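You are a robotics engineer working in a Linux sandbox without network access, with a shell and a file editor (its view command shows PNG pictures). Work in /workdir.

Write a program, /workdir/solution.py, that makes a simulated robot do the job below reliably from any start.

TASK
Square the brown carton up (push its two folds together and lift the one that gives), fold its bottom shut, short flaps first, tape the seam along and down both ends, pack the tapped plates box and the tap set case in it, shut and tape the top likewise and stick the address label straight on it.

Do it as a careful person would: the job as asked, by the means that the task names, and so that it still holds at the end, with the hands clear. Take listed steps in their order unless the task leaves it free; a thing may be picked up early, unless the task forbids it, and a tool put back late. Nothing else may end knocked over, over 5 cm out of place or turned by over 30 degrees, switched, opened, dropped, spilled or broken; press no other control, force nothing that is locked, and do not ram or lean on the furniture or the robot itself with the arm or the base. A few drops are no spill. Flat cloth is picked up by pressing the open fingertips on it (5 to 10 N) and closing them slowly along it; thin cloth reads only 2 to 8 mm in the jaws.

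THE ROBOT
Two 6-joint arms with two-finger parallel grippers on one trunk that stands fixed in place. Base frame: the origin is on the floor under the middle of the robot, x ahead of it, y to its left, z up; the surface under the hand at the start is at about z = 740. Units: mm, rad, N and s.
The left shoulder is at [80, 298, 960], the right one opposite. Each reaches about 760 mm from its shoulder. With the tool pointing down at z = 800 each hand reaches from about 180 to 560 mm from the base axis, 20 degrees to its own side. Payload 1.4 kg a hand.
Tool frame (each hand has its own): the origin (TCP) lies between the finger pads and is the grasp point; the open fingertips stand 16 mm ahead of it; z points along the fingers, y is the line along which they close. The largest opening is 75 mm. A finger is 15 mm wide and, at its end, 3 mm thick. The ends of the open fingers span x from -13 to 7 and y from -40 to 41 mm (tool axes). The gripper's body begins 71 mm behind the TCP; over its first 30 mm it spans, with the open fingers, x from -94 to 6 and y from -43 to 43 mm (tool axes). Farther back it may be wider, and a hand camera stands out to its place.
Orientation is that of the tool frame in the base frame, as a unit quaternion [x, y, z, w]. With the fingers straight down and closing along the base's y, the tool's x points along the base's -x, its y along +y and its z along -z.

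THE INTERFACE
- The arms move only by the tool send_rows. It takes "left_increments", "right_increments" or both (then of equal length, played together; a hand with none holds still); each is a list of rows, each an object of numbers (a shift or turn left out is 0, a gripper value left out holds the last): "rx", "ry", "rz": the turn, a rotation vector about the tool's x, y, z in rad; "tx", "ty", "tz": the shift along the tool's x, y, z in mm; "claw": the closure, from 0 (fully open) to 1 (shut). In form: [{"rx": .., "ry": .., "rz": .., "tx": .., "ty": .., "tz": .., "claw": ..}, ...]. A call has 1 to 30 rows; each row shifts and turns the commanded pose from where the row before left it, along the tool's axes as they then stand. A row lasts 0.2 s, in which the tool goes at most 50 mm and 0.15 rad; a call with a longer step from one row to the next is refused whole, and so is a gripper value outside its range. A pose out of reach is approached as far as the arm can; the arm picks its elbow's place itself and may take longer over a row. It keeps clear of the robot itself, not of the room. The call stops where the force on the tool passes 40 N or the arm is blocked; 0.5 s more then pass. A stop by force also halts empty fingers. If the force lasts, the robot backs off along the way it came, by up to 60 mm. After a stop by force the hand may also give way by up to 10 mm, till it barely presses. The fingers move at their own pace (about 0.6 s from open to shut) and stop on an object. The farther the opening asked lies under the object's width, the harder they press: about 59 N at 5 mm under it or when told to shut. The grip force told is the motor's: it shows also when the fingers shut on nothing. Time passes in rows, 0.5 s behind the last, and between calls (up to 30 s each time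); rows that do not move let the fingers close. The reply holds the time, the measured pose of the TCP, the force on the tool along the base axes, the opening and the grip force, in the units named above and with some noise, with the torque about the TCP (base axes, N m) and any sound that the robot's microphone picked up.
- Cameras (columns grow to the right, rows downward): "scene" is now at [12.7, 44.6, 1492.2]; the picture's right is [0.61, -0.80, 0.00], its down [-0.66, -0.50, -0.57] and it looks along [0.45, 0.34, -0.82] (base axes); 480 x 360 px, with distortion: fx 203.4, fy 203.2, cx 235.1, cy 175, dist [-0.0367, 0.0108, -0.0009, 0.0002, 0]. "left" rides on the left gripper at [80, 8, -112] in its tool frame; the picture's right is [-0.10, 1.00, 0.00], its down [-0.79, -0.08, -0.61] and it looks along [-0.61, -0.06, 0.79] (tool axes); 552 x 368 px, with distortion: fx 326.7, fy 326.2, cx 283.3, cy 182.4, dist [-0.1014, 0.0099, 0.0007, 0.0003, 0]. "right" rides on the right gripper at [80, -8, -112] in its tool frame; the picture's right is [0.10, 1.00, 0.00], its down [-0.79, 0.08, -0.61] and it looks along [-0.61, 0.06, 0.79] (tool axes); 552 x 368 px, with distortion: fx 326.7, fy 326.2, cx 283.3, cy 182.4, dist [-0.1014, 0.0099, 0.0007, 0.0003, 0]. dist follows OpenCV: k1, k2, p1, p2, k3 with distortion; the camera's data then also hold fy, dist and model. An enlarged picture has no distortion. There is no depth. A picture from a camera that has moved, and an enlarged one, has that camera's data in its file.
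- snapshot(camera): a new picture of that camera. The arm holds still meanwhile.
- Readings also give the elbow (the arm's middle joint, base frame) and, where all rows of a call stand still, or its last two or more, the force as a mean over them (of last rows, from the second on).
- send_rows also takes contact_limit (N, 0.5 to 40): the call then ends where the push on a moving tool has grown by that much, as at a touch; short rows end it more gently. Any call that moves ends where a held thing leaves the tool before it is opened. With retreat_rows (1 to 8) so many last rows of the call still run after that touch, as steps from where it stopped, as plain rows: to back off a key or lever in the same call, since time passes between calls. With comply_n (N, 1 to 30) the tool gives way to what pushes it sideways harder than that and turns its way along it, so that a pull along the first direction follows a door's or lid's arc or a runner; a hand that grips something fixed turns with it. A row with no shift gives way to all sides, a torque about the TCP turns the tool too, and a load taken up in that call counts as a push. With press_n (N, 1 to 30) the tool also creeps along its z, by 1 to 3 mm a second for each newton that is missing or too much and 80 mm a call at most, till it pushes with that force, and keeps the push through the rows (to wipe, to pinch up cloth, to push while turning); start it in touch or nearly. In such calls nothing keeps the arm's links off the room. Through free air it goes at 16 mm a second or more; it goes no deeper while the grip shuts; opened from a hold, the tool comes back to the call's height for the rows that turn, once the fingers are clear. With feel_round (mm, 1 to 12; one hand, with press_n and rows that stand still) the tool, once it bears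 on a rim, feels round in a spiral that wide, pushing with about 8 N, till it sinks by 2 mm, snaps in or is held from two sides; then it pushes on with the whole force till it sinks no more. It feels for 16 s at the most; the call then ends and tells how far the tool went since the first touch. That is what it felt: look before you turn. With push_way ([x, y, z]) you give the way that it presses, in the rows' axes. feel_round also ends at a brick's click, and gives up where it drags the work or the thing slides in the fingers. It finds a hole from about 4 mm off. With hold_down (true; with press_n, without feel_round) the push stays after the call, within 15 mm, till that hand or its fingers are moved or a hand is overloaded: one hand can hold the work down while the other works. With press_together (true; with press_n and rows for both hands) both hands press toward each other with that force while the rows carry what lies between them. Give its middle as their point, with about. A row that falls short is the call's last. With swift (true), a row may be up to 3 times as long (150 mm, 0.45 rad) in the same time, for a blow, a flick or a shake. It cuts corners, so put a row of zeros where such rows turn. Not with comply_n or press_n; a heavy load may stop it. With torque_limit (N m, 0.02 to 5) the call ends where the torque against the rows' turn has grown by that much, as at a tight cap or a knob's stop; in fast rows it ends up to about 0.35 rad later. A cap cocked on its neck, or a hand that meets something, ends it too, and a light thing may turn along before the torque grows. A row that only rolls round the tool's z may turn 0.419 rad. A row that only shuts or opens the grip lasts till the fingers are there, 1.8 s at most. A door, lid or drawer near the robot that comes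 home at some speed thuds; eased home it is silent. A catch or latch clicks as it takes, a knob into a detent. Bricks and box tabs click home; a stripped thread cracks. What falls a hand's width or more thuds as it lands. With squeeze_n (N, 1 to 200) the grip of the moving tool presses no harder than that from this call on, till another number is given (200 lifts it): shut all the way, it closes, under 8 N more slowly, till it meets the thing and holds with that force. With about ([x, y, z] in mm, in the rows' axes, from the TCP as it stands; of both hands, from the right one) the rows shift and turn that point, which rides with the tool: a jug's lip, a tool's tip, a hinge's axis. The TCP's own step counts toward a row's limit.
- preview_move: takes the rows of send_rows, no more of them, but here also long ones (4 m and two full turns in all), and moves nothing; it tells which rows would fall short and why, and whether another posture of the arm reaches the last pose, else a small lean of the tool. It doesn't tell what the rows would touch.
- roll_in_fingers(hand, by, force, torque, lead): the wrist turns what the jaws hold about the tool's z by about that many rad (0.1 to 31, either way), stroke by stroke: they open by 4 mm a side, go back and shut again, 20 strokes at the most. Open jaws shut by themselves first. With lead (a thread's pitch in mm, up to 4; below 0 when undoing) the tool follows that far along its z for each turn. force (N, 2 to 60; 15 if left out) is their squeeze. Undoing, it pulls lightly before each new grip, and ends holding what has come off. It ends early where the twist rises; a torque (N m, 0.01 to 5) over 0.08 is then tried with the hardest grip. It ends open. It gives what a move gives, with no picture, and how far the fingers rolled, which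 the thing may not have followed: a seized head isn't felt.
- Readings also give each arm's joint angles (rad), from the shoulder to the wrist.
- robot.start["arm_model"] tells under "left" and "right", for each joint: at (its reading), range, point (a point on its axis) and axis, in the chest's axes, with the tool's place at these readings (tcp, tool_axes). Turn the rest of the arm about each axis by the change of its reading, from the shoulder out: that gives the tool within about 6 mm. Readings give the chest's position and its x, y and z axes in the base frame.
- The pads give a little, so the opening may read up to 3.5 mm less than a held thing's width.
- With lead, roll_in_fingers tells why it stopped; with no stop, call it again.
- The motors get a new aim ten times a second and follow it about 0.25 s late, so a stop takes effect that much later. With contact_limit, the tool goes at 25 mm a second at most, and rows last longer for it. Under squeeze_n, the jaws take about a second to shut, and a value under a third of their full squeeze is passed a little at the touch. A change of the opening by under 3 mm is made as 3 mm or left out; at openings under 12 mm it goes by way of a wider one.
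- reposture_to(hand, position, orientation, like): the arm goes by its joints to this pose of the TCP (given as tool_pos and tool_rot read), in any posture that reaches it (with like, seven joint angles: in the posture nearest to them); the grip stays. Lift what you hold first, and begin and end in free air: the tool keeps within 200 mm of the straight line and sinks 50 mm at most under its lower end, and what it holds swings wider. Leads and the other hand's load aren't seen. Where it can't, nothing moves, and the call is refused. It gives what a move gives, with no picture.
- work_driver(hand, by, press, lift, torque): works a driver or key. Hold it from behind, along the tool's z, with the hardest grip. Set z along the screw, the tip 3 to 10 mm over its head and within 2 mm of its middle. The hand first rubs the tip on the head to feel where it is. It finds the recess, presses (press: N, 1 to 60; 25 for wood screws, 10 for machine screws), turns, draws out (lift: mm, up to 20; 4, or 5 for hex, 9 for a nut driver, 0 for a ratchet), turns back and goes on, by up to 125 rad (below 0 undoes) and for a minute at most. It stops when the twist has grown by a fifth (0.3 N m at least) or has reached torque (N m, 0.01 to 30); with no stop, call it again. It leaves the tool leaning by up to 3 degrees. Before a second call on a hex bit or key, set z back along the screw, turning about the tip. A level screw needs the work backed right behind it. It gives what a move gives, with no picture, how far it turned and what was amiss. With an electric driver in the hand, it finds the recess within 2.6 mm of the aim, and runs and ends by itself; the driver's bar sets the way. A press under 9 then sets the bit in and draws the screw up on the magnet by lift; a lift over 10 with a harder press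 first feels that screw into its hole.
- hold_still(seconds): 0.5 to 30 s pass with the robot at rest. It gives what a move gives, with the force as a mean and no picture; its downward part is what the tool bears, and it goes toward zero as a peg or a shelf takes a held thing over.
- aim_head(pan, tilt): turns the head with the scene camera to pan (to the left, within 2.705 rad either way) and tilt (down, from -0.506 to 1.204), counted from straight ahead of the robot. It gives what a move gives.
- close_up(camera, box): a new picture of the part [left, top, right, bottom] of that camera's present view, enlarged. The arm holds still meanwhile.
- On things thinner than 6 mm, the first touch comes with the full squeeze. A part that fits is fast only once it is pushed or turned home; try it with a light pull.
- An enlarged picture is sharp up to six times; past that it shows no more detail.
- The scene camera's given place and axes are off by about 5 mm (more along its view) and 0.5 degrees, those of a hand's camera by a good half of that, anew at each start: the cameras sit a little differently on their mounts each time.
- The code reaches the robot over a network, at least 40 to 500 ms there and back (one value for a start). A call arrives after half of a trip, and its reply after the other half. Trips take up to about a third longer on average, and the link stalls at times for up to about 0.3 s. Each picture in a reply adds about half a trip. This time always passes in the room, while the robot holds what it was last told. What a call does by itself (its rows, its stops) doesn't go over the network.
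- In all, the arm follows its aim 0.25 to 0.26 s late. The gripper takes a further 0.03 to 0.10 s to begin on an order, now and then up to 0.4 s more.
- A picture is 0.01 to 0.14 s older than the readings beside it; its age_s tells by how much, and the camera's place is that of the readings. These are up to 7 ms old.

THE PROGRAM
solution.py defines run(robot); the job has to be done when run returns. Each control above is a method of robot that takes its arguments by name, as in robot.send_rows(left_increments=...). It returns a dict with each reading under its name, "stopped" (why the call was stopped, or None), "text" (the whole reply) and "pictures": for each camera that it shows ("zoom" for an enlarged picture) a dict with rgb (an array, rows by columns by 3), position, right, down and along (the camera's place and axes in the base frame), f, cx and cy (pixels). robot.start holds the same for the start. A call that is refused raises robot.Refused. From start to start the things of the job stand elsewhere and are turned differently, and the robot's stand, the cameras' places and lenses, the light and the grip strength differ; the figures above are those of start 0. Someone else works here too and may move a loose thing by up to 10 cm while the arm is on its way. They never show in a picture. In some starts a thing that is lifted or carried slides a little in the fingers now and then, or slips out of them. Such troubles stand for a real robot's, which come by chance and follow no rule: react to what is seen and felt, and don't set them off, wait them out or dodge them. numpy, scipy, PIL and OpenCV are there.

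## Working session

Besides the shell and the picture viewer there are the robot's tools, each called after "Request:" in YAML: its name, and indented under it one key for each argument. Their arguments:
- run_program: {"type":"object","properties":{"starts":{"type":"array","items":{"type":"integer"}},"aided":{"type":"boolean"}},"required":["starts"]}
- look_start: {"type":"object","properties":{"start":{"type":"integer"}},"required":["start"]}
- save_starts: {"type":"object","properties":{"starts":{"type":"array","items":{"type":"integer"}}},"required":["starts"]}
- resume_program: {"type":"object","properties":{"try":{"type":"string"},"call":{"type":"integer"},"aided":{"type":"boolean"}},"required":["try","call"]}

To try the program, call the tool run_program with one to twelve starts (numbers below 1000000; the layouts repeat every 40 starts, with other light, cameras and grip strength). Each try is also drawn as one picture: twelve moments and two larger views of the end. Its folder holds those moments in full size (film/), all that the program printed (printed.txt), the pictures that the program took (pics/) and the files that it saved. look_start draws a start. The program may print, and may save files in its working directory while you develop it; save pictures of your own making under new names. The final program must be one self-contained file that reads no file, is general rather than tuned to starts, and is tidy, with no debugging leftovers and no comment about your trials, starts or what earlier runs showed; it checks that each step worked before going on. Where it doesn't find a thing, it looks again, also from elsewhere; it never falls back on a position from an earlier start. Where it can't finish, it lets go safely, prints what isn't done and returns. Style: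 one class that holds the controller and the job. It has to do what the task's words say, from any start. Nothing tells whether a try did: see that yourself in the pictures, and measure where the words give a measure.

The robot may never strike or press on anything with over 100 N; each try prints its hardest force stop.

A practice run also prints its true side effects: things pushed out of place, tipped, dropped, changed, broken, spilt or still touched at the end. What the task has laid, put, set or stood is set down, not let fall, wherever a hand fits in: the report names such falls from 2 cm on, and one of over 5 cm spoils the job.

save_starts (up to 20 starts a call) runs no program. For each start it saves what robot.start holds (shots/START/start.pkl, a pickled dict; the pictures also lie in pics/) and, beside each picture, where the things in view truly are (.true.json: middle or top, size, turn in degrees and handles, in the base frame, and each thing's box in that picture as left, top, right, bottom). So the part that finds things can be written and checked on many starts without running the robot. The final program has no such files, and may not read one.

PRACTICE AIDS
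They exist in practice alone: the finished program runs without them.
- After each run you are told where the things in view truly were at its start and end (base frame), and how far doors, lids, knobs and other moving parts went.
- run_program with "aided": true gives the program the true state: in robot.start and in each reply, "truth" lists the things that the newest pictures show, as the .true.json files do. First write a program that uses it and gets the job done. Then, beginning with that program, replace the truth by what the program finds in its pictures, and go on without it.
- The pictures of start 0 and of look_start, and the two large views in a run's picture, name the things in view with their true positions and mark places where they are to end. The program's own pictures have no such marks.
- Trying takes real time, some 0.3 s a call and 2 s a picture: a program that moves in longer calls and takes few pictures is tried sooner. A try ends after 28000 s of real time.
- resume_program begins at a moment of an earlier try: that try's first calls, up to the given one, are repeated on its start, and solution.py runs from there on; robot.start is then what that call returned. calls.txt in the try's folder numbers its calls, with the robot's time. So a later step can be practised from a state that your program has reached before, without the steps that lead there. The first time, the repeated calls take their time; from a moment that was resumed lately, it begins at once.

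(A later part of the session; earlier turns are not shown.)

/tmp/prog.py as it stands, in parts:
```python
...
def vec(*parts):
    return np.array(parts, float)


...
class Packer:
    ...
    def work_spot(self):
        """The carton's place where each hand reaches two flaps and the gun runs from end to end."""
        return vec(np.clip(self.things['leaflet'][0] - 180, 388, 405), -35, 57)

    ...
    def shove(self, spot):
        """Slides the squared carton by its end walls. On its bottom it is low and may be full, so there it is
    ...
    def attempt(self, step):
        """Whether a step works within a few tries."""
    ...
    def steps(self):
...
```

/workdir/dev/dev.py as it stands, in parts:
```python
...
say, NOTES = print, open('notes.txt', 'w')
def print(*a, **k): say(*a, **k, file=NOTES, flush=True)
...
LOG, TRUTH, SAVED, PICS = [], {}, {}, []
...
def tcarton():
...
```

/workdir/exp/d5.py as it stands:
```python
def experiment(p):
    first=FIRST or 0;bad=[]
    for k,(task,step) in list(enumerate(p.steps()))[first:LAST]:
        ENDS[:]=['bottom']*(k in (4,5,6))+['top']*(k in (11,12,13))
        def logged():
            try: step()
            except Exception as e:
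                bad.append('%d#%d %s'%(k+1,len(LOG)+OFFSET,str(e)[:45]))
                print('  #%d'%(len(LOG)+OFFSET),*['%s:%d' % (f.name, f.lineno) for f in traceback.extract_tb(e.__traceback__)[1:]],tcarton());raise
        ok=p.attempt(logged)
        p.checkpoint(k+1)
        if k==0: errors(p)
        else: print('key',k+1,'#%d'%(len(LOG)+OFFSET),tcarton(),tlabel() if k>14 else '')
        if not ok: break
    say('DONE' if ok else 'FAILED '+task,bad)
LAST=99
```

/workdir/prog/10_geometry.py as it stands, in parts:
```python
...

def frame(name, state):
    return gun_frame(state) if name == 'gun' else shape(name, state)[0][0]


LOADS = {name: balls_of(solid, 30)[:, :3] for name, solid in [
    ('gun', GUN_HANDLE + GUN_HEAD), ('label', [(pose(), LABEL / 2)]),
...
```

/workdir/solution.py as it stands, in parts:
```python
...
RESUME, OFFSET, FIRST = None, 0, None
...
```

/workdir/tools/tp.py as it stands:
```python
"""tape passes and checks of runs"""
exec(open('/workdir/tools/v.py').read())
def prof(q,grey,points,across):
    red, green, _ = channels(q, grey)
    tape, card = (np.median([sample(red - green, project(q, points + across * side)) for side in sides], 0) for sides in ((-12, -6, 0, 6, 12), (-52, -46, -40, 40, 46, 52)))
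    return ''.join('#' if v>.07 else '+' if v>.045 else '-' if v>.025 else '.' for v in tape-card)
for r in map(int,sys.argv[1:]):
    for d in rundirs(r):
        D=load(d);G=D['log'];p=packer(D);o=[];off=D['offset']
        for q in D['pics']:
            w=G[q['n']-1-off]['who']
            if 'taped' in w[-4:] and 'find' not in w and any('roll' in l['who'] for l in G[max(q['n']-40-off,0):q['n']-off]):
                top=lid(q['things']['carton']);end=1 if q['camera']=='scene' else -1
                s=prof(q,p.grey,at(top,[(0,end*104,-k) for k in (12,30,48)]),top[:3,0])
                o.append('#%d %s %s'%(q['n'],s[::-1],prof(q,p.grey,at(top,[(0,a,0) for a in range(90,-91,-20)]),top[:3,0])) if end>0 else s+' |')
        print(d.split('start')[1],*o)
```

```bash
cd /workdir && cat > exp/d20.py <<'E'
def experiment(p):
    print(tcarton())
    for off in (vec(10,-55,-18), vec(-10,55,-20)):
        for f in (lambda: p.shove(p.work_spot()+off), p.at_work):
            ok=p.attempt(f)
            print(ok,'#%d'%(len(LOG)+OFFSET),p.things['carton'][:5],p.work_spot(),tcarton())
        if off[0]>0:
            for task,step in p.steps()[11:14]:
                ok=p.attempt(step);print(task,ok,tcarton())
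    say('end')
E
./build -r 087_start56 11 exp/d20.py
```

```text
resume 087_start56 444
```

Request:
resume_program:
  try: "087_start56"
  call: 444
  aided: true

```text
start 56: the program ran to its end; ended at 1402 s after 160 calls; force stops 0; side effects: none; picture: runs/089_start56/film.png
truly, at the start (base frame, mm): brown carton middle [399.0, 14.0, 742.0], turned -84.0 degrees; tapped plates box middle [394.0, 205.0, 762.0], turned -32.0 degrees; brown carton inside top [359.0, 10.0, 813.0], turned -84.0 degrees; tap set case middle [391.0, 370.0, 754.0], turned -168.0 degrees; address label middle [637.0, 281.0, 815.0], turned -65.0 degrees; brown carton left bottom flap middle [319.0, 37.0, 748.0], turned to 0.0 degrees (shut 90.0, open 0.0); brown carton front bottom flap middle [318.0, 6.0, 742.0], turned to 0.0 degrees (shut 90.0, open 0.0); brown carton left wall middle [396.0, 44.0, 748.0], turned to 2.0 degrees (shut 90.0, open 0.0); brown carton back bottom flap middle [331.0, -133.0, 751.0], turned to 0.0 degrees (shut 90.0, open 0.0); brown carton back wall middle [412.0, -125.0, 751.0], turned to 178.0 degrees (shut 90.0, open 0.0); brown carton left top flap middle [473.0, 52.0, 748.0], turned to 0.0 degrees (shut 90.0, open 0.0); brown carton front top flap middle [480.0, 22.0, 742.0], turned to 0.0 degrees (shut 90.0, open 0.0); brown carton back top flap middle [493.0, -117.0, 751.0], turned to 0.0 degrees (shut 90.0, open 0.0); label feeder middle [661.0, 292.0, 777.0], turned -65.0 degrees; jig parts board middle [183.0, 615.0, 759.0], turned 0.0 degrees; leaflet middle [695.0, -21.0, 873.0], turned -88.0 degrees
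truly, at the end (base frame, mm): brown carton middle [450.0, 21.0, 787.0], turned -37.0 degrees; tapped plates box middle [374.0, -45.0, 769.0], turned -37.0 degrees; brown carton inside top [407.0, -36.0, 748.0], turned -37.0 degrees; tap set case middle [408.0, 10.0, 761.0], turned 142.0 degrees; address label middle [637.0, 281.0, 815.0], turned -65.0 degrees
truly, parts that move: brown carton left bottom flap turns from 90 (shut) to 0 (open) degrees: 0 at the start, -1.6 to 100.5 on the way, 89.7 at the end; brown carton front bottom flap turns from 90 (shut) to 0 (open) degrees: 0 at the start, 0 to 90.4 on the way, 90 at the end; brown carton left wall turns from 90 (shut) to 0 (open) degrees: 2 at the start, 2 to 135 on the way, 89.1 at the end; brown carton back bottom flap turns from 90 (shut) to 0 (open) degrees: 0 at the start, -0.8 to 90.4 on the way, 90 at the end; brown carton back wall turns from 90 (shut) to 0 (open) degrees: 178 at the start, 45 to 178 on the way, 90.9 at the end; brown carton left top flap turns from 90 (shut) to 0 (open) degrees: 0 at the start, -0.9 to 100 on the way, 90 at the end; brown carton front top flap turns from 90 (shut) to 0 (open) degrees: 0 at the start, -0.3 to 90.4 on the way, 90.3 at the end; brown carton back top flap turns from 90 (shut) to 0 (open) degrees: 0 at the start, -1.3 to 90.4 on the way, 90.2 at the end
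end
```

```bash
cd /workdir && cat runs/089*/notes.txt; python3 tools/tp.py 89; cat prog/20_vision.py
```

```text
[412.5 -28.5 787. ] yaw 57 tilt 90 wall []  STALE
True #453 [415.5 -88.   39.3   0.   -0.4] [405. -35.  57.] [417. -89. 787.] yaw 38 tilt 90 wall [89.1] 
True #463 [405.5 -43.7  54.8   0.   -0.3] [405. -35.  57.] [407.5 -44.5 787. ] yaw 54 tilt 90 wall []  STALE
fold the first top flap True [408.5 -36.  787. ] yaw 56 tilt 90 wall [89.1] 
fold the other top flaps True [409.5 -36.  787. ] yaw 56 tilt 90 wall [89.1] 
tape the top True [410.  -36.5 787. ] yaw 56 tilt 90 wall [89.1] 
True #589 [394.8  18.4  37.1   0.   -0.2] [405. -35.  57.] [398.  17. 787.] yaw 36 tilt 90 wall []  STALE
True #599 [405.6 -35.8  54.1   0.    0. ] [405. -35.  57.] [408. -37. 787.] yaw 53 tilt 90 wall []  STALE
calls 160 pics 25 cpu 10
56 #577 ### ########## ### |


# Pictures

def project(picture, points):
    local = at(inv(picture['pose']), points)
    xy = local[..., :2] / np.maximum(local[..., 2:], 1)
    r2 = np.minimum((xy ** 2).sum(-1, keepdims=True), 2.5)
    k1, k2, p1, p2 = picture['dist'][:4]
    bent = xy * (1 + r2 * (k1 + r2 * k2) + 2 * xy @ [[p2], [p1]]) + r2 * vec(p2, p1)
    return picture['middle'] + picture['focus'] * bent


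def on_plane(picture, pixels, plane):
    """Where the rays through pixels of an enlarged picture meet the x-y plane of a pose."""
    xy = (np.asarray(pixels) - picture['middle']) / picture['focus']
    rot, origin = picture['pose'][:3, :3], picture['pose'][:3, 3]
    rays = xy @ rot[:, :2].T + rot[:, 2]
    return origin + rays * ((plane[:3, 3] - origin) @ plane[:3, 2] / (rays @ plane[:3, 2]))[..., None]


def sample(image, pixels, outside=np.nan):
    return map_coordinates(image, [pixels[..., 1], pixels[..., 0]], order=1, cval=outside)


def silhouette(picture, solid, margin=0):
    mask = np.zeros(picture['rgb'].shape[:2], np.uint8)
    for B, half in solid:
        pixels = np.clip(project(picture, at(B, CORNERS * (half + margin))), -9999, 9999)
        cv2.fillConvexPoly(mask, cv2.convexHull(np.int32(pixels.round())), 1)
    return mask > 0


def border(mask):
    return mask & ~binary_erosion(mask)


def discs(picture, balls, margin):
    mask = np.zeros(picture['rgb'].shape[:2], np.uint8)
    radii = (balls[:, 3] + margin) * picture['focus'][0] / np.maximum(at(inv(picture['pose']), balls[:, :3])[:, 2], 200)
    for middle, radius in zip(project(picture, balls[:, :3]).astype(int).tolist(), radii):
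        cv2.circle(mask, middle, int(radius), 1, -1)
    return mask > 0


def table_colour(picture):
    """The colour that grey has in this light."""
    pixels = picture['rgb'][silhouette(picture, [(pose((520, 50, TABLE)), vec(220, 520, 1))])] + 1.0
    return pixels[np.argsort(pixels[:, 0] / pixels[:, 2])][len(pixels) // 10:len(pixels) // 2].mean(0)


def channels(picture, grey):
    return np.log(cv2.GaussianBlur(picture['rgb'] / grey, (0, 0), 0.7) + 0.15).transpose(2, 0, 1)


def colour_mask(picture, name, grey):
    red, green, blue = channels(picture, grey)
    mask = {'carton': (red - blue > 0.34) & (red - green < 0.65), 'gun': red - green > 0.65,
            'tap set case': blue - red > 0.22}[name]
    return binary_opening(binary_fill_holes(mask & ~picture['hidden']), iterations=2)


def tape_shows(picture, grey, points, across):
    """Whether all the points are of a deeper orange than the card on both sides of them."""
    red, green, _ = channels(picture, grey)
    tape, card = (np.median([sample(red - green, project(picture, points + across * side)) for side in sides], 0)
                  for sides in ((-12, -6, 0, 6, 12), (-52, -46, -40, 40, 46, 52)))
    return np.all(tape - card > 0.045)


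def spread(points, states):
    """Points of a thing at the origin, carried to each of many states."""
    x, y, yaw = states.T.reshape(3, -1, *[1] * (points.ndim - 1))
    flat = (points[..., 0] + 1j * points[..., 1]) * np.exp(1j * np.radians(yaw)) + x + 1j * y
    return np.stack(np.broadcast_arrays(flat.real, flat.imag, points[..., 2]), -1)


def search(score, middle, span, step, radius):
    """The x, y and yaw within a span round the middle that score best, from coarse to fine; and that score."""
    scale = vec(1, 1, np.degrees(1 / radius))
    ranges = [np.linspace(m - s, m + s, 1 + int(np.ceil(2 * s / d))) for m, s, d in zip(middle, span, step * scale)]
    states = np.stack(np.meshgrid(*ranges), -1).reshape(-1, 3)
    while True:
        scores = np.concatenate([score(states[first:first + 4000], step) for first in range(0, len(states), 4000)])
        states = states[np.argsort(-scores)[:30]]
        if step < 0.6:
            return states[0], scores.max()
        step /= 2
        states = (states[:, None] + np.array(list(np.ndindex(3, 3, 3))) * step * scale - step * scale).reshape(-1, 3)
        states = np.unique(states.round(3), axis=0)


def find_bright(picture, box, middle, span):
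    """Where the outline of a box, given at the origin, is brighter inside than outside; and how well, up to 1."""
    B, half = box
    image = np.where(picture['hidden'], np.nan, cv2.GaussianBlur(np.log(picture['rgb'].mean(-1) + 15), (0, 0), 0.8))
    normals = np.array([AHEAD, LEFT, -AHEAD, -LEFT])[:, None]
    pixel = norm(vec(*middle[:2], TABLE) - picture['pose'][:3, 3]) / picture['focus'][0]

    def score(states, step):
        rim = normals + np.roll(normals, 1, 0) * np.linspace(-0.85, 0.85, 4 if step > 8 else 12)[:, None]
        contrast, band = 0, max(0.8 * step, pixel, half.max() / 35)
        for level in (UP, -UP)[:1 + int(half[2] > 5)]:
            inner, outer = (spread(at(B, (rim + level) * half + normals * side * band), states) for side in (-1, 1))
            seen = level[2] > 0 or ((outer - inner) * (picture['pose'][:3, 3] - inner)).sum(-1) > 0
            contrast += seen * (sample(image, project(picture, inner)) - sample(image, project(picture, outer)))
        sides = np.nan_to_num(contrast / (abs(contrast) + 0.08), nan=0.2).mean(-1)
        return 0.7 * sides.mean(-1) + 0.3 * sides.min(-1)

    return search(score, middle, span, 11, norm(half))


def shading_fit(picture, plates):
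    """How much of the light and shade on a carton its plates explain, up to 1."""
    rows, columns = np.argwhere(silhouette(picture, plates) & ~picture['hidden'])[::7].T
    if len(rows) < 50:
        return 0
    depths = [np.where(silhouette(picture, [(B, half)])[rows, columns],
                       norm(on_plane(picture, np.c_[columns, rows], B @ pose(rot=ry(90))) - picture['pose'][:3, 3]), np.inf)
              for B, half in plates]
    plate, light = np.argmin(depths, 0), np.log(picture['rgb'][rows, columns].mean(1) + 20)
    means = np.bincount(plate, light) / np.maximum(np.bincount(plate), 1)
    return 1 - (light - means[plate]).var() / light.var()


def find_coloured(picture, mask, solid, middle, span):
    """About where a solid, given at the origin, lies within a mask."""
    points = balls_of(solid, 25)[:, :3]
    points = np.random.default_rng(0).permutation(points)[:120]
    image = cv2.GaussianBlur(np.where(picture['hidden'], 0.3, mask), (0, 0), 2)

    def score(states, step):
        return sample(image, project(picture, spread(points, states)), 0.3).mean(-1)

    return search(score, middle, span, 20, norm(points[:, :2]).max())[0]


def fit_outline(picture, mask, solid_of, state, freedom):
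    """The state near a given one whose solid has the mask's outline; and how well they agree, up to 1."""
    pixel = norm(vec(*state[:2], TABLE) - picture['pose'][:3, 3]) / picture['focus'][0]
    unseen = np.pad(binary_dilation(picture['hidden'], iterations=2)[2:-2, 2:-2], 2, constant_values=True)
    outside = distance_transform_edt(~(mask | unseen))
    rim = np.argwhere(border(mask) & ~unseen & silhouette(picture, solid_of(state), 35))[:, ::-1]
    rim = rim[::1 + len(rim) // 300]
    free = np.flatnonzero(freedom)
    shares = np.linspace(0, 1, 4)[:, None, None, None]

    def changed(change):
        return state + np.bincount(free, change * freedom[free], len(state))

    def misfit(change):
        pixels = project(picture, corners(solid_of(changed(change))))
        depths = []
        for box in pixels:
            hull = box[cv2.convexHull(np.float32(box), returnPoints=False)[:, 0]]
            normals = (np.roll(hull, -1, 0) - hull)[:, ::-1] * (1, -1)
            depths.append(((rim @ normals.T - (hull * normals).sum(1)) / (norm(normals) + 1e-9)).max(1))
        edges = pixels[:, EDGES[:, 0]] * shares + pixels[:, EDGES[:, 1]] * (1 - shares)
        beyond = np.maximum(sample(outside, edges, 0).ravel() - 0.5, 0)
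        return np.r_[(np.min(depths, 0) + 0.5) * pixel, 0.5 * beyond * pixel, 3 * change]

    change = np.zeros(len(free))
    for loss in ('soft_l1', 'cauchy'):
        change = least_squares(misfit, change, loss=loss, f_scale=2, xtol=1e-3, ftol=1e-4, max_nfev=25).x
    solid = solid_of(changed(change))
    model = silhouette(picture, solid) & ~unseen
    spilt = mask & silhouette(picture, solid, 35) & ~binary_fill_holes(silhouette(picture, solid, 2)) & ~unseen
    outline = border(binary_fill_holes(silhouette(picture, solid))) & ~unseen
    met = (distance_transform_edt(~border(mask))[outline] * pixel < 4).sum() / max(outline.sum(), 20)
    return changed(change), (met + (model & mask).sum() / max((model | spilt).sum(), 50)) / 2


def matches(reference, picture, plane, half, pitch, reach):
    """Points of a printed plane as the reference shows them, and their pixels in another picture."""
    patch, border = 12, 12 + reach
    corner = -half[:2] - (border + patch) * pitch
    grid = np.stack(np.meshgrid(*[np.arange(c, -c, pitch) for c in corner], 0), -1)[:, :, 0]
    flats = [sample(np.log(np.float32(p['rgb'][..., 2]) + 15), project(p, at(plane, grid)), 5)
             for p in (reference, picture)]
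    known, seen = (cv2.GaussianBlur(flat, (0, 0), 1.3) - cv2.GaussianBlur(flat, (0, 0), 5) for flat in flats)
    inside = np.pad(np.ones(np.subtract(known.shape, 2 * (border + patch)), np.uint8), border + patch)
    features = cv2.goodFeaturesToTrack(known, 120, 0.02, 12, mask=inside, blockSize=9)
    pairs = []
    for x, y in [] if features is None else features[:, 0].astype(int):
        likeness = cv2.matchTemplate(seen[y - border:y + border + 1, x - border:x + border + 1],
                                     known[y - patch:y + patch + 1, x - patch:x + patch + 1], cv2.TM_CCOEFF_NORMED)
        _, best, _, (i, j) = cv2.minMaxLoc(likeness)
        if best > (0.85 if pitch < 2 else 0.6) and 0 < min(i, j) and max(i, j) < 2 * reach:
            before, after = likeness[(j, j - 1), (i - 1, i)], likeness[(j, j + 1), (i + 1, i)]
            peak = vec(i, j) - reach + (before - after) / (2 * (before + after - 2 * best) - 1e-9)
            pairs.append([(x, y), peak + (x, y)])
    pairs = np.reshape(pairs, (-1, 2, 2))
    if len(pairs) > 8:
        pairs = pairs[cv2.findHomography(pairs[:, 0], pairs[:, 1], cv2.RANSAC, 2)[1].ravel() > 0]
    points = at(plane, np.pad(corner + pairs * pitch, ((0, 0), (0, 0), (0, 1))))
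    return points[:, 0], project(picture, points[:, 1])


def sighting(sheet, picture, rounds):
    """Pixels of a printed sheet (picture, plane, half sizes), and the same in a hand's picture."""
    reference, plane, half = sheet

    def moved(change):
        return dict(picture, pose=picture['pose'] @ nudge(change))

    for pitch, reach in rounds:
        points, pixels = matches(reference, picture, plane, half, pitch, reach)
        if len(points) < 5:
            return None
        picture = moved(least_squares(lambda change: np.r_[(project(moved(change), points) - pixels).ravel(),
                                                           change / 3], np.zeros(6)).x)
    return project(reference, points), pixels


def fingertips(pictures):
    """Pixels of the open fingers' tips, from pictures of one hand that have their pose in its frame."""
    steady = np.percentile([picture['rgb'].mean(-1) for picture in pictures], 70, axis=0)
    tips = []
    for x, y in project(pictures[0], OPEN_TIPS).astype(int) - 25:
        window = steady[y:y + 60, x:x + 50]
        rows, columns = np.nonzero(binary_opening(window < (np.percentile(window, 3) + np.median(window)) / 2))
        tips.append((x + columns[rows < rows.min() + 3].mean(), y + rows.min() - 0.5))
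    return np.array(tips)


# How far things usually are from where they are read: six joints, or a shift and a turn.
USUAL_ERRORS = {'scene camera': (5, 5, 8, 0.5, 0.5, 0.5), 'leaflet': (0, 0, 20, 5, 5, 0),
                **{hand + ' base': (4, 4, 4, 1, 1, 0) for hand in SIDE},
                **{hand + ' joints': (1, 1, 1, 3, 3, 3) for hand in SIDE},
                **{hand + ' camera': (2, 2, 3, 0.3, 0.3, 0.3) for hand in SIDE}}
PLAY = np.radians([0.05, 0.05, 0.05, 0.2, 0.2, 0.35])


def stand(hand, errors):
    return pose(base(hand)) @ nudge(errors[hand + ' base']) @ pose(-base(hand))


def true_tool(hand, q, errors):
    """The pose of the tool at the motors' readings q."""
    return stand(hand, errors) @ fk(hand, q + np.radians(errors[hand + ' joints']) - sag(hand, q))


def adjustment(sheets, views):
    """The errors of the arms and of the cameras' mounts under which all views of the sheets agree."""
    pictures = {hand: [view['picture'] for view in views if view['hand'] == hand] for hand in SIDE}
    if min(map(len, pictures.values())) < 3:
        raise RuntimeError("the hands' cameras do not see the leaflet")
    tips = {hand: fingertips(pictures[hand]) for hand in SIDE}

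    def errors_of(shares):
        return dict(zip(USUAL_ERRORS, shares.reshape(-1, 6) * list(USUAL_ERRORS.values())))

    def miss(view, errors, played=0):
        hand, picture = view['hand'], view['picture']
        camera = true_tool(hand, view['joints'] + played, errors) @ picture['pose'] @ nudge(errors[hand + ' camera'])
        misses = []
        for name, (there, here) in view['seen'].items():
            reference, plane, _ = sheets[name]
            points = on_plane(dict(reference, pose=reference['given'] @ nudge(errors['scene camera'])), there,
                              plane @ nudge(errors.get(name, np.zeros(6))))
            misses.append((project(dict(picture, pose=camera), points) - here) * 9 / np.sqrt(len(here) + 30))
        return np.concatenate(misses, None)

    def misfit(shares):
        errors = errors_of(shares)
        misses = [project(dict(first, pose=first['pose'] @ nudge(errors[hand + ' camera'])), OPEN_TIPS) - tips[hand]
                  for hand, (first, *_) in pictures.items()]
        for view, effect in zip(views, effects):
            whole = miss(view, errors)
            played = np.linalg.solve(effect @ effect.T + np.eye(6), effect @ whole)
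            misses += [whole - played @ effect, played]
        misses = np.concatenate(misses, None)
        return np.r_[misses / (1 + misses ** 2) ** 0.25, shares]

    shares = np.zeros(6 * len(USUAL_ERRORS))
    for _ in range(2):
        guess = errors_of(shares)
        effects = [[miss(view, guess, step) for step in np.diag(PLAY)] - miss(view, guess) for view in views]
        fit = least_squares(misfit, shares, ftol=1e-2)
        shares = fit.x
    if fit.cost > 40 * len(views):
        raise RuntimeError('the cameras do not agree')
    return errors_of(shares)


# Where each thing is sought (middle and span of x, y and yaw), and the things that look like it.
SOUGHT = {'leaflet': (vec(610, -50, 0), (130, 250, 14), ()),
          'label': (vec(560, 150, 0), (210, 300, 70), ('leaflet',)),
          'gun': (vec(480, -290, 100, 0), (240, 230, 180), ()),
          'carton': (np.r_[420, -70, 15, form(90, 88)], (170, 220, 85), ('gun',)),
          'tap set case': (vec(450, 200, 0), (230, 500, 90), ('label',)),
          'tapped plates box': (vec(450, 200, 0), (230, 500, 90), ('leaflet', 'label', 'tap set case'))}
```

```bash
cd /workdir && python3 - <<'E'
import re
f='prog/10_geometry.py';s=open(f).read();s=s.replace('\n\n\n\ndef frame','\n\n\ndef frame');open(f,'w').write(s)
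E
./build exp/d5.py
```

```text
(no output)
```

Request:
run_program:
  starts: [20,21,22,23,24,25]
  aided: true

```text
start 20: the program ran to its end; ended at 1081 s after 547 calls; force stops 5, the hardest at 43 N; side effects: none; picture: runs/090_start20/film.png
truly, at the start (base frame, mm): brown carton middle [452.0, -61.0, 742.0], turned -113.0 degrees; tapped plates box middle [380.0, 313.0, 762.0], turned -20.0 degrees; brown carton inside top [416.0, -46.0, 813.0], turned -113.0 degrees; tap set case middle [488.0, 256.0, 754.0], turned 99.0 degrees; address label middle [650.0, 207.0, 815.0], turned -67.0 degrees; brown carton back bottom flap middle [322.0, -158.0, 751.0], turned to 0.0 degrees (shut 90.0, open 0.0); brown carton front bottom flap middle [377.0, -29.0, 742.0], turned to 0.0 degrees (shut 90.0, open 0.0); brown carton left bottom flap middle [393.0, -3.0, 748.0], turned to 0.0 degrees (shut 90.0, open 0.0); brown carton back wall middle [397.0, -190.0, 751.0], turned to 178.0 degrees (shut 90.0, open 0.0); brown carton left wall middle [464.0, -34.0, 748.0], turned to 2.0 degrees (shut 90.0, open 0.0); brown carton left top flap middle [535.0, -64.0, 748.0], turned to 0.0 degrees (shut 90.0, open 0.0); brown carton back top flap middle [472.0, -222.0, 751.0], turned to 0.0 degrees (shut 90.0, open 0.0); brown carton front top flap middle [527.0, -93.0, 742.0], turned to 0.0 degrees (shut 90.0, open 0.0); label feeder middle [674.0, 217.0, 777.0], turned -67.0 degrees; red tape gun middle [471.0, -386.0, 769.0], turned 14.0 degrees
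truly, at the end (base frame, mm): brown carton middle [377.0, -71.0, 856.0], turned -29.0 degrees; tapped plates box middle [370.0, 378.0, 762.0], turned 0.0 degrees; brown carton inside top [412.0, -8.0, 896.0], turned -29.0 degrees; tap set case middle [368.0, 496.0, 754.0], turned -1.0 degrees; address label middle [650.0, 207.0, 815.0], turned -67.0 degrees
truly, parts that move: brown carton back bottom flap turns from 90 (shut) to 0 (open) degrees: 0 at the start, 0 to 3 on the way, 1.5 at the end; brown carton front bottom flap turns from 90 (shut) to 0 (open) degrees: 0 at the start, 0 to 3.3 on the way, 1.1 at the end; brown carton left bottom flap turns from 90 (shut) to 0 (open) degrees: 0 at the start, -0.3 to 102.9 on the way, 60.6 at the end; brown carton back wall turns from 90 (shut) to 0 (open) degrees: 178 at the start, 45 to 178 on the way, 92.6 at the end; brown carton left wall turns from 90 (shut) to 0 (open) degrees: 2 at the start, 2 to 135 on the way, 87.4 at the end; brown carton left top flap turns from 90 (shut) to 0 (open) degrees: 0 at the start, 0 to 0.8 on the way, 0.8 at the end; brown carton back top flap turns from 90 (shut) to 0 (open) degrees: 0 at the start, -0.9 to 12.5 on the way, -0.3 at the end; brown carton front top flap turns from 90 (shut) to 0 (open) degrees: 0 at the start, -22.5 to 1.5 on the way, -7.7 at the end
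FAILED fold the other bottom flaps ['6#297 stopped in row 1 (right hand): the force on t', '6#335 stopped in row 1 (right hand): the force on t', '6#402 a flap does not go down', '6#440 stopped in row 1 (right hand): the force on t', '6#480 stopped in row 1 (right hand): the force on t', '6#532 stopped in row 1 (right hand): the force on t']

start 21: the program ran to its end; ended at 1440 s after 661 calls; force stops 0; side effects: none; picture: runs/090_start21/film.png
truly, at the start (base frame, mm): brown carton middle [380.0, -31.0, 742.0], turned -81.0 degrees; tapped plates box middle [284.0, 189.0, 762.0], turned -28.0 degrees; brown carton inside top [341.0, -37.0, 813.0], turned -81.0 degrees; tap set case middle [412.0, 192.0, 754.0], turned 74.0 degrees; address label middle [557.0, 304.0, 815.0], turned -57.0 degrees; brown carton front bottom flap middle [299.0, -43.0, 742.0], turned to 0.0 degrees (shut 90.0, open 0.0); brown carton left bottom flap middle [299.0, -13.0, 748.0], turned to 0.0 degrees (shut 90.0, open 0.0); brown carton back bottom flap middle [320.0, -181.0, 751.0], turned to 0.0 degrees (shut 90.0, open 0.0); brown carton left wall middle [375.0, -1.0, 748.0], turned to 2.0 degrees (shut 90.0, open 0.0); brown carton back wall middle [401.0, -169.0, 751.0], turned to 178.0 degrees (shut 90.0, open 0.0); brown carton front top flap middle [460.0, -19.0, 742.0], turned to 0.0 degrees (shut 90.0, open 0.0); brown carton left top flap middle [452.0, 10.0, 748.0], turned to 0.0 degrees (shut 90.0, open 0.0); brown carton back top flap middle [481.0, -157.0, 751.0], turned to 0.0 degrees (shut 90.0, open 0.0); red tape gun middle [477.0, -359.0, 769.0], turned 8.0 degrees; label feeder middle [579.0, 318.0, 777.0], turned -57.0 degrees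; thick washer middle [213.0, 501.0, 774.0], turned 0.0 degrees
truly, at the end (base frame, mm): brown carton middle [445.0, 22.0, 787.0], turned -36.0 degrees; tapped plates box middle [369.0, -46.0, 769.0], turned -36.0 degrees; address label middle [421.0, -11.0, 835.0], turned -126.0 degrees
truly, parts that move: brown carton front bottom flap turns from 90 (shut) to 0 (open) degrees: 0 at the start, 0 to 90.4 on the way, 90 at the end; brown carton left bottom flap turns from 90 (shut) to 0 (open) degrees: 0 at the start, -1.3 to 102.4 on the way, 89.7 at the end; brown carton back bottom flap turns from 90 (shut) to 0 (open) degrees: 0 at the start, -0.9 to 90.4 on the way, 90 at the end; brown carton left wall turns from 90 (shut) to 0 (open) degrees: 2 at the start, 2 to 135 on the way, 87.3 at the end; brown carton back wall turns from 90 (shut) to 0 (open) degrees: 178 at the start, 45 to 178 on the way, 92.7 at the end; brown carton front top flap turns from 90 (shut) to 0 (open) degrees: 0 at the start, -1.2 to 90.4 on the way, 90.3 at the end; brown carton left top flap turns from 90 (shut) to 0 (open) degrees: 0 at the start, 0 to 98.7 on the way, 89.9 at the end; brown carton back top flap turns from 90 (shut) to 0 (open) degrees: 0 at the start, -1.5 to 90.4 on the way, 90.2 at the end
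DONE []

start 22: the program ran to its end; ended at 1314 s after 643 calls; force stops 0; side effects: none; picture: runs/090_start22/film.png
truly, at the start (base frame, mm): brown carton middle [462.0, -60.0, 742.0], turned -90.0 degrees; tapped plates box middle [335.0, 202.0, 762.0], turned -166.0 degrees; brown carton inside top [422.0, -60.0, 813.0], turned -90.0 degrees; tap set case middle [482.0, 277.0, 754.0], turned -57.0 degrees; address label middle [622.0, 190.0, 815.0], turned -90.0 degrees; brown carton front bottom flap middle [381.0, -60.0, 742.0], turned to 0.0 degrees (shut 90.0, open 0.0); brown carton left bottom flap middle [385.0, -30.0, 748.0], turned to 0.0 degrees (shut 90.0, open 0.0); brown carton back bottom flap middle [381.0, -200.0, 751.0], turned to 0.0 degrees (shut 90.0, open 0.0); brown carton left wall middle [462.0, -30.0, 748.0], turned to 2.0 degrees (shut 90.0, open 0.0); brown carton back wall middle [462.0, -200.0, 751.0], turned to 178.0 degrees (shut 90.0, open 0.0); thick washer middle [213.0, 451.0, 774.0], turned 0.0 degrees; brown carton left top flap middle [539.0, -30.0, 748.0], turned to 0.0 degrees (shut 90.0, open 0.0); brown carton front top flap middle [543.0, -60.0, 742.0], turned to 0.0 degrees (shut 90.0, open 0.0); brown carton back top flap middle [543.0, -200.0, 751.0], turned to 0.0 degrees (shut 90.0, open 0.0); label feeder middle [648.0, 190.0, 777.0], turned -90.0 degrees
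truly, at the end (base frame, mm): brown carton middle [442.0, 19.0, 787.0], turned -34.0 degrees; tapped plates box middle [367.0, -50.0, 769.0], turned 147.0 degrees; address label middle [416.0, -17.0, 835.0], turned -124.0 degrees
truly, parts that move: brown carton front bottom flap turns from 90 (shut) to 0 (open) degrees: 0 at the start, 0 to 90.3 on the way, 90 at the end; brown carton left bottom flap turns from 90 (shut) to 0 (open) degrees: 0 at the start, -1.3 to 99.8 on the way, 89.7 at the end; brown carton back bottom flap turns from 90 (shut) to 0 (open) degrees: 0 at the start, 0 to 90.4 on the way, 90 at the end; brown carton left wall turns from 90 (shut) to 0 (open) degrees: 2 at the start, 2 to 135 on the way, 88.5 at the end; brown carton back wall turns from 90 (shut) to 0 (open) degrees: 178 at the start, 45 to 178 on the way, 91.5 at the end; brown carton left top flap turns from 90 (shut) to 0 (open) degrees: 0 at the start, -0.2 to 96.6 on the way, 90 at the end; brown carton front top flap turns from 90 (shut) to 0 (open) degrees: 0 at the start, -0.2 to 90.4 on the way, 90.3 at the end; brown carton back top flap turns from 90 (shut) to 0 (open) degrees: 0 at the start, -0.4 to 90.4 on the way, 90.3 at the end
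DONE ['10#420 stopped in row 14 (left hand): the held thing']

start 23: the program ran to its end; ended at 1280 s after 642 calls; force stops 0; side effects: none; picture: runs/090_start23/film.png
truly, at the start (base frame, mm): brown carton middle [416.0, -9.0, 742.0], turned -99.0 degrees; tapped plates box middle [298.0, 342.0, 762.0], turned 5.0 degrees; brown carton inside top [377.0, -2.0, 813.0], turned -99.0 degrees; tap set case middle [380.0, 218.0, 754.0], turned -82.0 degrees; address label middle [537.0, 281.0, 815.0], turned -82.0 degrees; brown carton front bottom flap middle [336.0, 4.0, 742.0], turned to 0.0 degrees (shut 90.0, open 0.0); brown carton left bottom flap middle [345.0, 34.0, 748.0], turned to 0.0 degrees (shut 90.0, open 0.0); brown carton back bottom flap middle [313.0, -134.0, 751.0], turned to 0.0 degrees (shut 90.0, open 0.0); brown carton left wall middle [421.0, 21.0, 748.0], turned to 2.0 degrees (shut 90.0, open 0.0); brown carton back wall middle [394.0, -147.0, 751.0], turned to 178.0 degrees (shut 90.0, open 0.0); brown carton left top flap middle [497.0, 9.0, 748.0], turned to 0.0 degrees (shut 90.0, open 0.0); label feeder middle [563.0, 284.0, 777.0], turned -82.0 degrees; brown carton front top flap middle [496.0, -22.0, 742.0], turned to 0.0 degrees (shut 90.0, open 0.0); brown carton back top flap middle [474.0, -160.0, 751.0], turned to 0.0 degrees (shut 90.0, open 0.0); knurled thumb nut middle [113.0, 558.0, 773.0], turned 0.0 degrees; leaflet middle [641.0, -80.0, 873.0], turned -90.0 degrees
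truly, at the end (base frame, mm): brown carton middle [439.0, 22.0, 787.0], turned -35.0 degrees; tapped plates box middle [367.0, -52.0, 769.0], turned -32.0 degrees; address label middle [414.0, -15.0, 835.0], turned -125.0 degrees
truly, parts that move: brown carton front bottom flap turns from 90 (shut) to 0 (open) degrees: 0 at the start, 0 to 90.3 on the way, 90 at the end; brown carton left bottom flap turns from 90 (shut) to 0 (open) degrees: 0 at the start, -2 to 101.9 on the way, 89.7 at the end; brown carton back bottom flap turns from 90 (shut) to 0 (open) degrees: 0 at the start, 0 to 90.3 on the way, 90 at the end; brown carton left wall turns from 90 (shut) to 0 (open) degrees: 2 at the start, 2 to 135 on the way, 87.3 at the end; brown carton back wall turns from 90 (shut) to 0 (open) degrees: 178 at the start, 45 to 178 on the way, 92.7 at the end; brown carton left top flap turns from 90 (shut) to 0 (open) degrees: 0 at the start, 0 to 98.6 on the way, 90 at the end; brown carton front top flap turns from 90 (shut) to 0 (open) degrees: 0 at the start, -1.2 to 90.4 on the way, 90.3 at the end; brown carton back top flap turns from 90 (shut) to 0 (open) degrees: 0 at the start, 0 to 90.4 on the way, 90.2 at the end
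DONE []

start 24: the program ran to its end; ended at 1348 s after 778 calls; force stops 3, the hardest at 50 N; side effects: none; picture: runs/090_start24/film.png
truly, at the start (base frame, mm): brown carton middle [426.0, 21.0, 742.0], turned -85.0 degrees; tapped plates box middle [397.0, 213.0, 762.0], turned -55.0 degrees; brown carton inside top [387.0, 17.0, 813.0], turned -85.0 degrees; tap set case middle [535.0, 334.0, 754.0], turned 124.0 degrees; address label middle [676.0, 302.0, 815.0], turned -67.0 degrees; brown carton front bottom flap middle [345.0, 14.0, 742.0], turned to 0.0 degrees (shut 90.0, open 0.0); brown carton left bottom flap middle [346.0, 44.0, 748.0], turned to 0.0 degrees (shut 90.0, open 0.0); brown carton back bottom flap middle [357.0, -126.0, 751.0], turned to 0.0 degrees (shut 90.0, open 0.0); brown carton left wall middle [423.0, 51.0, 748.0], turned to 2.0 degrees (shut 90.0, open 0.0); brown carton back wall middle [438.0, -118.0, 751.0], turned to 178.0 degrees (shut 90.0, open 0.0); thick washer middle [263.0, 501.0, 774.0], turned 0.0 degrees; brown carton left top flap middle [501.0, 58.0, 748.0], turned to 0.0 degrees (shut 90.0, open 0.0); brown carton front top flap middle [507.0, 28.0, 742.0], turned to 0.0 degrees (shut 90.0, open 0.0); brown carton back top flap middle [519.0, -111.0, 751.0], turned to 0.0 degrees (shut 90.0, open 0.0); knurled thumb nut middle [263.0, 558.0, 773.0], turned 0.0 degrees; jig parts board middle [233.0, 615.0, 759.0], turned 0.0 degrees
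truly, at the end (base frame, mm): brown carton middle [454.0, 29.0, 787.0], turned -34.0 degrees; tapped plates box middle [379.0, -45.0, 769.0], turned -36.0 degrees; address label middle [434.0, -10.0, 835.0], turned -124.0 degrees
truly, parts that move: brown carton front bottom flap turns from 90 (shut) to 0 (open) degrees: 0 at the start, 0 to 90.4 on the way, 90 at the end; brown carton left bottom flap turns from 90 (shut) to 0 (open) degrees: 0 at the start, -1.3 to 100.6 on the way, 89.7 at the end; brown carton back bottom flap turns from 90 (shut) to 0 (open) degrees: 0 at the start, -0.6 to 90.4 on the way, 90 at the end; brown carton left wall turns from 90 (shut) to 0 (open) degrees: 2 at the start, 2 to 135 on the way, 87.3 at the end; brown carton back wall turns from 90 (shut) to 0 (open) degrees: 178 at the start, 45 to 178 on the way, 92.7 at the end; brown carton left top flap turns from 90 (shut) to 0 (open) degrees: 0 at the start, -0.1 to 98.5 on the way, 90 at the end; brown carton front top flap turns from 90 (shut) to 0 (open) degrees: 0 at the start, -1.2 to 90.4 on the way, 90.3 at the end; brown carton back top flap turns from 90 (shut) to 0 (open) degrees: 0 at the start, -1 to 90.5 on the way, 90.3 at the end
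DONE ['7#322 stopped in row 3 (right hand): the force on t', '7#356 the gun is not to be seen', '7#409 the gun is not to be seen', '10#558 stopped in row 7 (left hand): the held thing ']

start 25: the program ran to its end; ended at 857 s after 553 calls; force stops 0; side effects: none; picture: runs/090_start25/film.png
truly, at the start (base frame, mm): brown carton middle [496.0, -64.0, 742.0], turned -78.0 degrees; tapped plates box middle [435.0, 148.0, 762.0], turned 23.0 degrees; brown carton inside top [457.0, -72.0, 813.0], turned -78.0 degrees; tap set case middle [572.0, 143.0, 754.0], turned 63.0 degrees; address label middle [674.0, 214.0, 815.0], turned -92.0 degrees; brown carton left bottom flap middle [414.0, -50.0, 748.0], turned to 0.0 degrees (shut 90.0, open 0.0); brown carton front bottom flap middle [416.0, -80.0, 742.0], turned to 0.0 degrees (shut 90.0, open 0.0); brown carton left wall middle [490.0, -34.0, 748.0], turned to 2.0 degrees (shut 90.0, open 0.0); brown carton back bottom flap middle [444.0, -217.0, 751.0], turned to 0.0 degrees (shut 90.0, open 0.0); brown carton back wall middle [524.0, -201.0, 751.0], turned to 178.0 degrees (shut 90.0, open 0.0); thick washer middle [263.0, 451.0, 774.0], turned 0.0 degrees; brown carton left top flap middle [566.0, -19.0, 748.0], turned to 0.0 degrees (shut 90.0, open 0.0); brown carton front top flap middle [576.0, -48.0, 742.0], turned to 0.0 degrees (shut 90.0, open 0.0); brown carton back top flap middle [604.0, -185.0, 751.0], turned to 0.0 degrees (shut 90.0, open 0.0); label feeder middle [700.0, 213.0, 777.0], turned -92.0 degrees; jig parts board middle [233.0, 565.0, 759.0], turned 0.0 degrees
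truly, at the end (base frame, mm): brown carton middle [400.0, -81.0, 856.0], turned -39.0 degrees; tapped plates box middle [367.0, 334.0, 762.0], turned -1.0 degrees; brown carton inside top [446.0, -26.0, 896.0], turned -39.0 degrees; tap set case middle [368.0, 454.0, 754.0], turned 180.0 degrees; address label middle [674.0, 214.0, 815.0], turned -92.0 degrees
truly, parts that move: brown carton left bottom flap turns from 90 (shut) to 0 (open) degrees: 0 at the start, 0 to 3.5 on the way, 1.5 at the end; brown carton front bottom flap turns from 90 (shut) to 0 (open) degrees: 0 at the start, 0 to 2.3 on the way, 1.3 at the end; brown carton left wall turns from 90 (shut) to 0 (open) degrees: 2 at the start, 2 to 135 on the way, 79.2 at the end; brown carton back bottom flap turns from 90 (shut) to 0 (open) degrees: 0 at the start, 0 to 0.1 on the way, 0.1 at the end; brown carton back wall turns from 90 (shut) to 0 (open) degrees: 178 at the start, 45 to 178 on the way, 100.8 at the end; brown carton left top flap turns from 90 (shut) to 0 (open) degrees: 0 at the start, 0 to 0.1 on the way, 0.1 at the end; brown carton front top flap turns from 90 (shut) to 0 (open) degrees: 0 at the start, -1.3 to 0 on the way, -1.3 at the end; brown carton back top flap turns from 90 (shut) to 0 (open) degrees: 0 at the start, 0 to 0.4 on the way, 0.4 at the end
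FAILED stand it bottom up ['2#159 stopped in row 3 (left hand): the held thing ', "2#254 a pose is out of the left hand's reach", "2#273 a pose is out of the left hand's reach", '3#367 the carton is not to be seen', '3#398 the carton is not to be seen', '3#431 the carton is not to be seen', '3#476 the carton is not to be seen', '3#507 the carton is not to be seen', '3#538 the carton is not to be seen']
```

```bash
cd /workdir; for s in 20 25 24; do echo == $s; cut -c1-260 runs/090_start$s/notes.txt | head -42; done
```

```text
== 20
label [-3.6  8.   0.8] gun [3.4 8.8 1.3] carton [1.4 5.  0.5] tap se [-5.   5.2  0.9] tapped [-4.6  4.1  0.5] 
key 2 #211 [399.   45.  813.5] yaw 3 tilt 0 wall [90.0]  STALE 
key 3 #236 [392.5   0.5 856. ] yaw -3 tilt 90 wall []  STALE 
key 4 #246 [406.5 -40.5 856. ] yaw 56 tilt 90 wall []  STALE 
key 5 #267 [401. -35. 856.] yaw 57 tilt 90 wall [89.3] [1, 0, 2, 12] 
  #297 ['fold', 'push_on', 'move'] stopped in row 1 (right hand): the force on the tool passed its limit at 42 N (the readings are from after the []
  #297 fold_rest:1521 fold:1493 push_on:913 move:904 play:892 [414.  -8. 856.] yaw 59 tilt 90 wall [88.3] [1, 2, 103, 12]
Trouble: stopped in row 1 (right hand): the force on the tool passed its limit at 42 N (the readings are from after the stop); the commanded pose is now the measured one
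  there? carton scene True [-4.1  3.6 -1.9] 0.81 pic 112
  #335 ['fold', 'push_on', 'move'] stopped in row 1 (right hand): the force on the tool passed its limit at 41 N (the readings are from after the []
  #335 fold_rest:1521 fold:1493 push_on:913 move:904 play:892 [419.5  19.  856. ] yaw 61 tilt 90 wall [88.0] [1, 2, 101, 12]
Trouble: stopped in row 1 (right hand): the force on the tool passed its limit at 41 N (the readings are from after the stop); the commanded pose is now the measured one
  there? carton scene False [-4.4  3.7 -1.8] 0.72 pic 117
  there? carton scene False [-0.8 -1.7 -1.8] 0.73 pic 122
  #402 fold_rest:1521 fold:1500 [420.5  -2.  855.5] yaw 60 tilt 88 wall [87.2] [3, 2, 101, 12]
Trouble: a flap does not go down
  there? carton scene True [-1.9 -2.3  1.9] 0.82 pic 132
  #440 ['fold', 'push_on', 'move'] stopped in row 1 (right hand): the force on the tool passed its limit at 42 N (the readings are from after the []
  #440 fold_rest:1521 fold:1493 push_on:913 move:904 play:892 [410.   -4.5 856. ] yaw 55 tilt 90 wall [89.3] [2, 2, 101, 12]
Trouble: stopped in row 1 (right hand): the force on the tool passed its limit at 42 N (the readings are from after the stop); the commanded pose is now the measured one
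  there? carton scene True [-1.1 -2.1  1.4] 0.83 pic 137
  #480 ['fold', 'push_on', 'move'] stopped in row 1 (right hand): the force on the tool passed its limit at 41 N (the readings are from after the []
  #480 fold_rest:1521 fold:1493 push_on:913 move:904 play:892 [414.  13. 856.] yaw 55 tilt 90 wall [89.3] [2, 3, 101, 12]
Trouble: stopped in row 1 (right hand): the force on the tool passed its limit at 41 N (the readings are from after the stop); the commanded pose is now the measured one
  there? carton scene True [ 0.3  0.8 -1. ] 0.77 pic 142
  there? carton scene True [-0.7 -2.6  1.6] 0.80 pic 147
  #532 ['fold', 'push_on', 'move'] stopped in row 1 (right hand): the force on the tool passed its limit at 43 N (the readings are from after the []
  #532 fold_rest:1521 fold:1493 push_on:913 move:904 play:892 [414.  -7. 856.] yaw 59 tilt 90 wall [89.1] [2, 3, 101, 12]
Trouble: stopped in row 1 (right hand): the force on the tool passed its limit at 43 N (the readings are from after the stop); the commanded pose is now the measured one
key 6 #542 [414.5  -9.5 856. ] yaw 61 tilt 90 wall [] [1, 2, 61, 12] STALE 
calls 547 pics 150 cpu 48
== 25
label [-0.6  8.9  0.3] gun [ 5.7 11.3  1.2] carton [3.1 7.8 0.1] tap se [-0.3  7.6 -0.5] tapped [-0.5  7.   1.5] 
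  #159 ['park', 'pick', 'move'] stopped in row 3 (left hand): the held thing left the tool; the commanded pose is now the measured one []
  #159 square:1316 make_room:1282 park:1248 pick:1206 move:904 play:892 [ 510.  -132.5  746.5] yaw 12 tilt 0 wall [2.0] 
Trouble: stopped in row 3 (left hand): the held thing left the tool; the commanded pose is now the measured one
  there? carton scene True [-0.5 -0.5  0.1] 0.85 pic 101
  there? carton scene True [0.1 0.  0.1] 0.84 pic 110
  #254 square:1318 approach:1120 travel:1011 play:880 motors:866 [402.5 -19.  811.5] yaw 0 tilt 0 wall [74.2] 
Trouble: a pose is out of the left hand's reach
  #273 square:1318 approach:1120 travel:1011 play:880 motors:866 [383.5 -29.  820.5] yaw 0 tilt 14 wall [65.7] 
Trouble: a pose is out of the left hand's reach
  there? carton scene True [-0.3  0.8 -0. ] 0.82 pic 152
key 2 #329 [396.    0.  813.5] yaw 2 tilt 0 wall []  STALE 
  there? carton scene True [ 0.1 -0.6 -0.1] 0.80 pic 161
  there? carton scene False [-38.9 -83.6  -6.4] 0.43 pic 168
  #367 stand_up:1417 tip_over:1396 face_robot:1386 shove:1361 approach:1123 find:1098 [ 373.5 -171.   854. ] yaw 9 tilt 88 wall [85.9]  STALE
Trouble: the carton is not to be seen
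  there? carton scene False [-21.7 -24.2  -6.9] 0.22 pic 182
  #398 stand_up:1417 tip_over:1396 face_robot:1386 shove:1361 approach:1123 find:1098 [ 375.5 -172.5  854. ] yaw 9 tilt 88 wall [85.9]  STALE
Trouble: the carton is not to be seen
  there? carton scene False [-14.2 -85.3 -24.7] 0.33 pic 196
  #431 stand_up:1417 tip_over:1396 face_robot:1386 shove:1361 approach:1123 find:1098 [ 374.5 -191.   854. ] yaw 13 tilt 88 wall [86.0]  STALE
Trouble: the carton is not to be seen
  there? carton scene False [-16.8 -34.7 -13.5] 0.22 pic 210
  there? carton scene True [-1.1 -0.9 -1. ] 0.75 pic 215
  #476 stand_up:1417 tip_over:1396 face_robot:1386 shove:1366 find:1098 [455.  -34.5 856. ] yaw 51 tilt 90 wall []  STALE
Trouble: the carton is not to be seen
  there? carton scene False [ 15.9 -53.2  21.7] 0.36 pic 229
  #507 stand_up:1417 tip_over:1397 approach:1123 find:1098 [455.  -34.5 856. ] yaw 51 tilt 90 wall []  STALE
Trouble: the carton is not to be seen
  there? carton scene False [ 34.1 -51.7  15.7] 0.38 pic 243
  #538 stand_up:1417 tip_over:1397 approach:1123 find:1098 [455.  -34.5 856. ] yaw 51 tilt 90 wall []  STALE
Trouble: the carton is not to be seen
key 3 #548 [455.  -34.5 856. ] yaw 51 tilt 90 wall []  STALE 
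calls 553 pics 259 cpu 77
== 24
label [-10.7  -5.   -0.3] gun [-13.5  -0.4   0.8] carton [-12.3  -3.3  -0.1] tap se [-10.8  -4.1  -0.9] tapped [-10.9  -4.1   0.1] 
key 2 #208 [422.   12.5 813.5] yaw -5 tilt 0 wall [90.3]  STALE 
key 3 #233 [408.5   2.  856. ] yaw -2 tilt 90 wall [92.4]  STALE 
key 4 #243 [420. -38. 856.] yaw 60 tilt 90 wall []  STALE 
key 5 #264 [421.  -33.5 856. ] yaw 59 tilt 90 wall [88.8] [0, 0, 0, 94] 
key 6 #303 [422. -27. 856.] yaw 61 tilt 90 wall [87.3] [53, 53, 89, 94] 
  there? gun right True [-5.3 -3.2 -0.2] 0.97 pic 121
  #322 ['take_gun', 'put', 'move'] stopped in row 3 (right hand): the force on the tool passed its limit at 44 N (the readings are from after the []
  #322 tape:1654 take_gun:1585 put:1228 move:904 play:892 [422. -27. 856.] yaw 61 tilt 90 wall [] [53, 53, 89, 94] STALE
Trouble: stopped in row 3 (right hand): the force on the tool passed its limit at 44 N (the readings are from after the stop); the commanded pose is now the measured one
  #331 ['let_go', 'put', 'move'] stopped in row 2 (right hand): the force on the tool passed its limit at 44 N (the readings are from after the []
Trouble while letting go: stopped in row 2 (right hand): the force on the tool passed its limit at 44 N (the readings are from after the stop); the commanded pose is now the measured one
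  #356 tape:1654 take_gun:1579 find_gun:1549 find:1098 [422. -27. 856.] yaw 61 tilt 90 wall [] [53, 53, 89, 94] STALE
Trouble: the gun is not to be seen
  #365 ['let_go', 'put', 'move'] stopped in row 3 (right hand): the force on the tool passed its limit at 50 N (the readings are from after the []
Trouble while letting go: stopped in row 3 (right hand): the force on the tool passed its limit at 50 N (the readings are from after the stop); the commanded pose is now the measured one
  there? gun right False [-1.7  2.3  7.8] 0.96 pic 164
  #409 tape:1654 take_gun:1584 pick:1200 approach:1123 find:1098 [422. -27. 856.] yaw 61 tilt 90 wall [87.3] [53, 53, 89, 94] STALE
Trouble: the gun is not to be seen
  there? gun right True [-4.5 -3.2 -0.4] 0.98 pic 187
key 7 #496 [421.5 -30.5 856. ] yaw 61 tilt 90 wall [87.3] [90, 90, 90, 94] 
key 8 #540 [432.    2.5 787. ] yaw 0 tilt 90 wall []  STALE 
key 9 #550 [426.  -30.5 787. ] yaw 55 tilt 90 wall []  STALE 
  #558 ['pack', 'approach', 'travel'] stopped in row 7 (left hand): the held thing left the tool; the commanded pose is now the measured one []
  #558 <lambda>:1799 pack:1690 approach:1120 travel:1011 play:892 [426.  -30.5 787. ] yaw 55 tilt 90 wall [87.3] 
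Trouble: stopped in row 7 (left hand): the held thing left the tool; the commanded pose is now the measured one
  there? tap se left True [ 5.3  0.1 -0.3] 0.98 pic 223
key 10 #599 [426.5 -30.5 787. ] yaw 55 tilt 90 wall []  STALE 
key 11 #616 [426.5 -30.5 787. ] yaw 55 tilt 90 wall []  STALE 
key 12 #636 [414. -31. 787.] yaw 55 tilt 90 wall [87.3] [1, 0, 1, 98] 
key 13 #673 [414. -31. 787.] yaw 55 tilt 90 wall [87.3] [52, 53, 89, 98] 
key 14 #728 [414.5 -31.  787. ] yaw 55 tilt 90 wall [87.3] [90, 90, 90, 98] 
key 15 #742 [414.5 -31.  787. ] yaw 55 tilt 90 wall []  STALE 
  there? label scene True [ 0.6  0.6 -2. ] 0.79 pic 251
key 16 #757 [416.  -32.5 787. ] yaw 56 tilt 90 wall [87.3]  [434.0, -10.0, 835.0] yaw -124.0 tilt 0 z [834.0, 835.0]
key 17 #773 [416. -32. 787.] yaw 56 tilt 90 wall []  STALE [434.0, -10.0, 835.0] yaw -124.0 tilt 0 z [834.0, 835.0]
calls 778 pics 259 cpu 75
```

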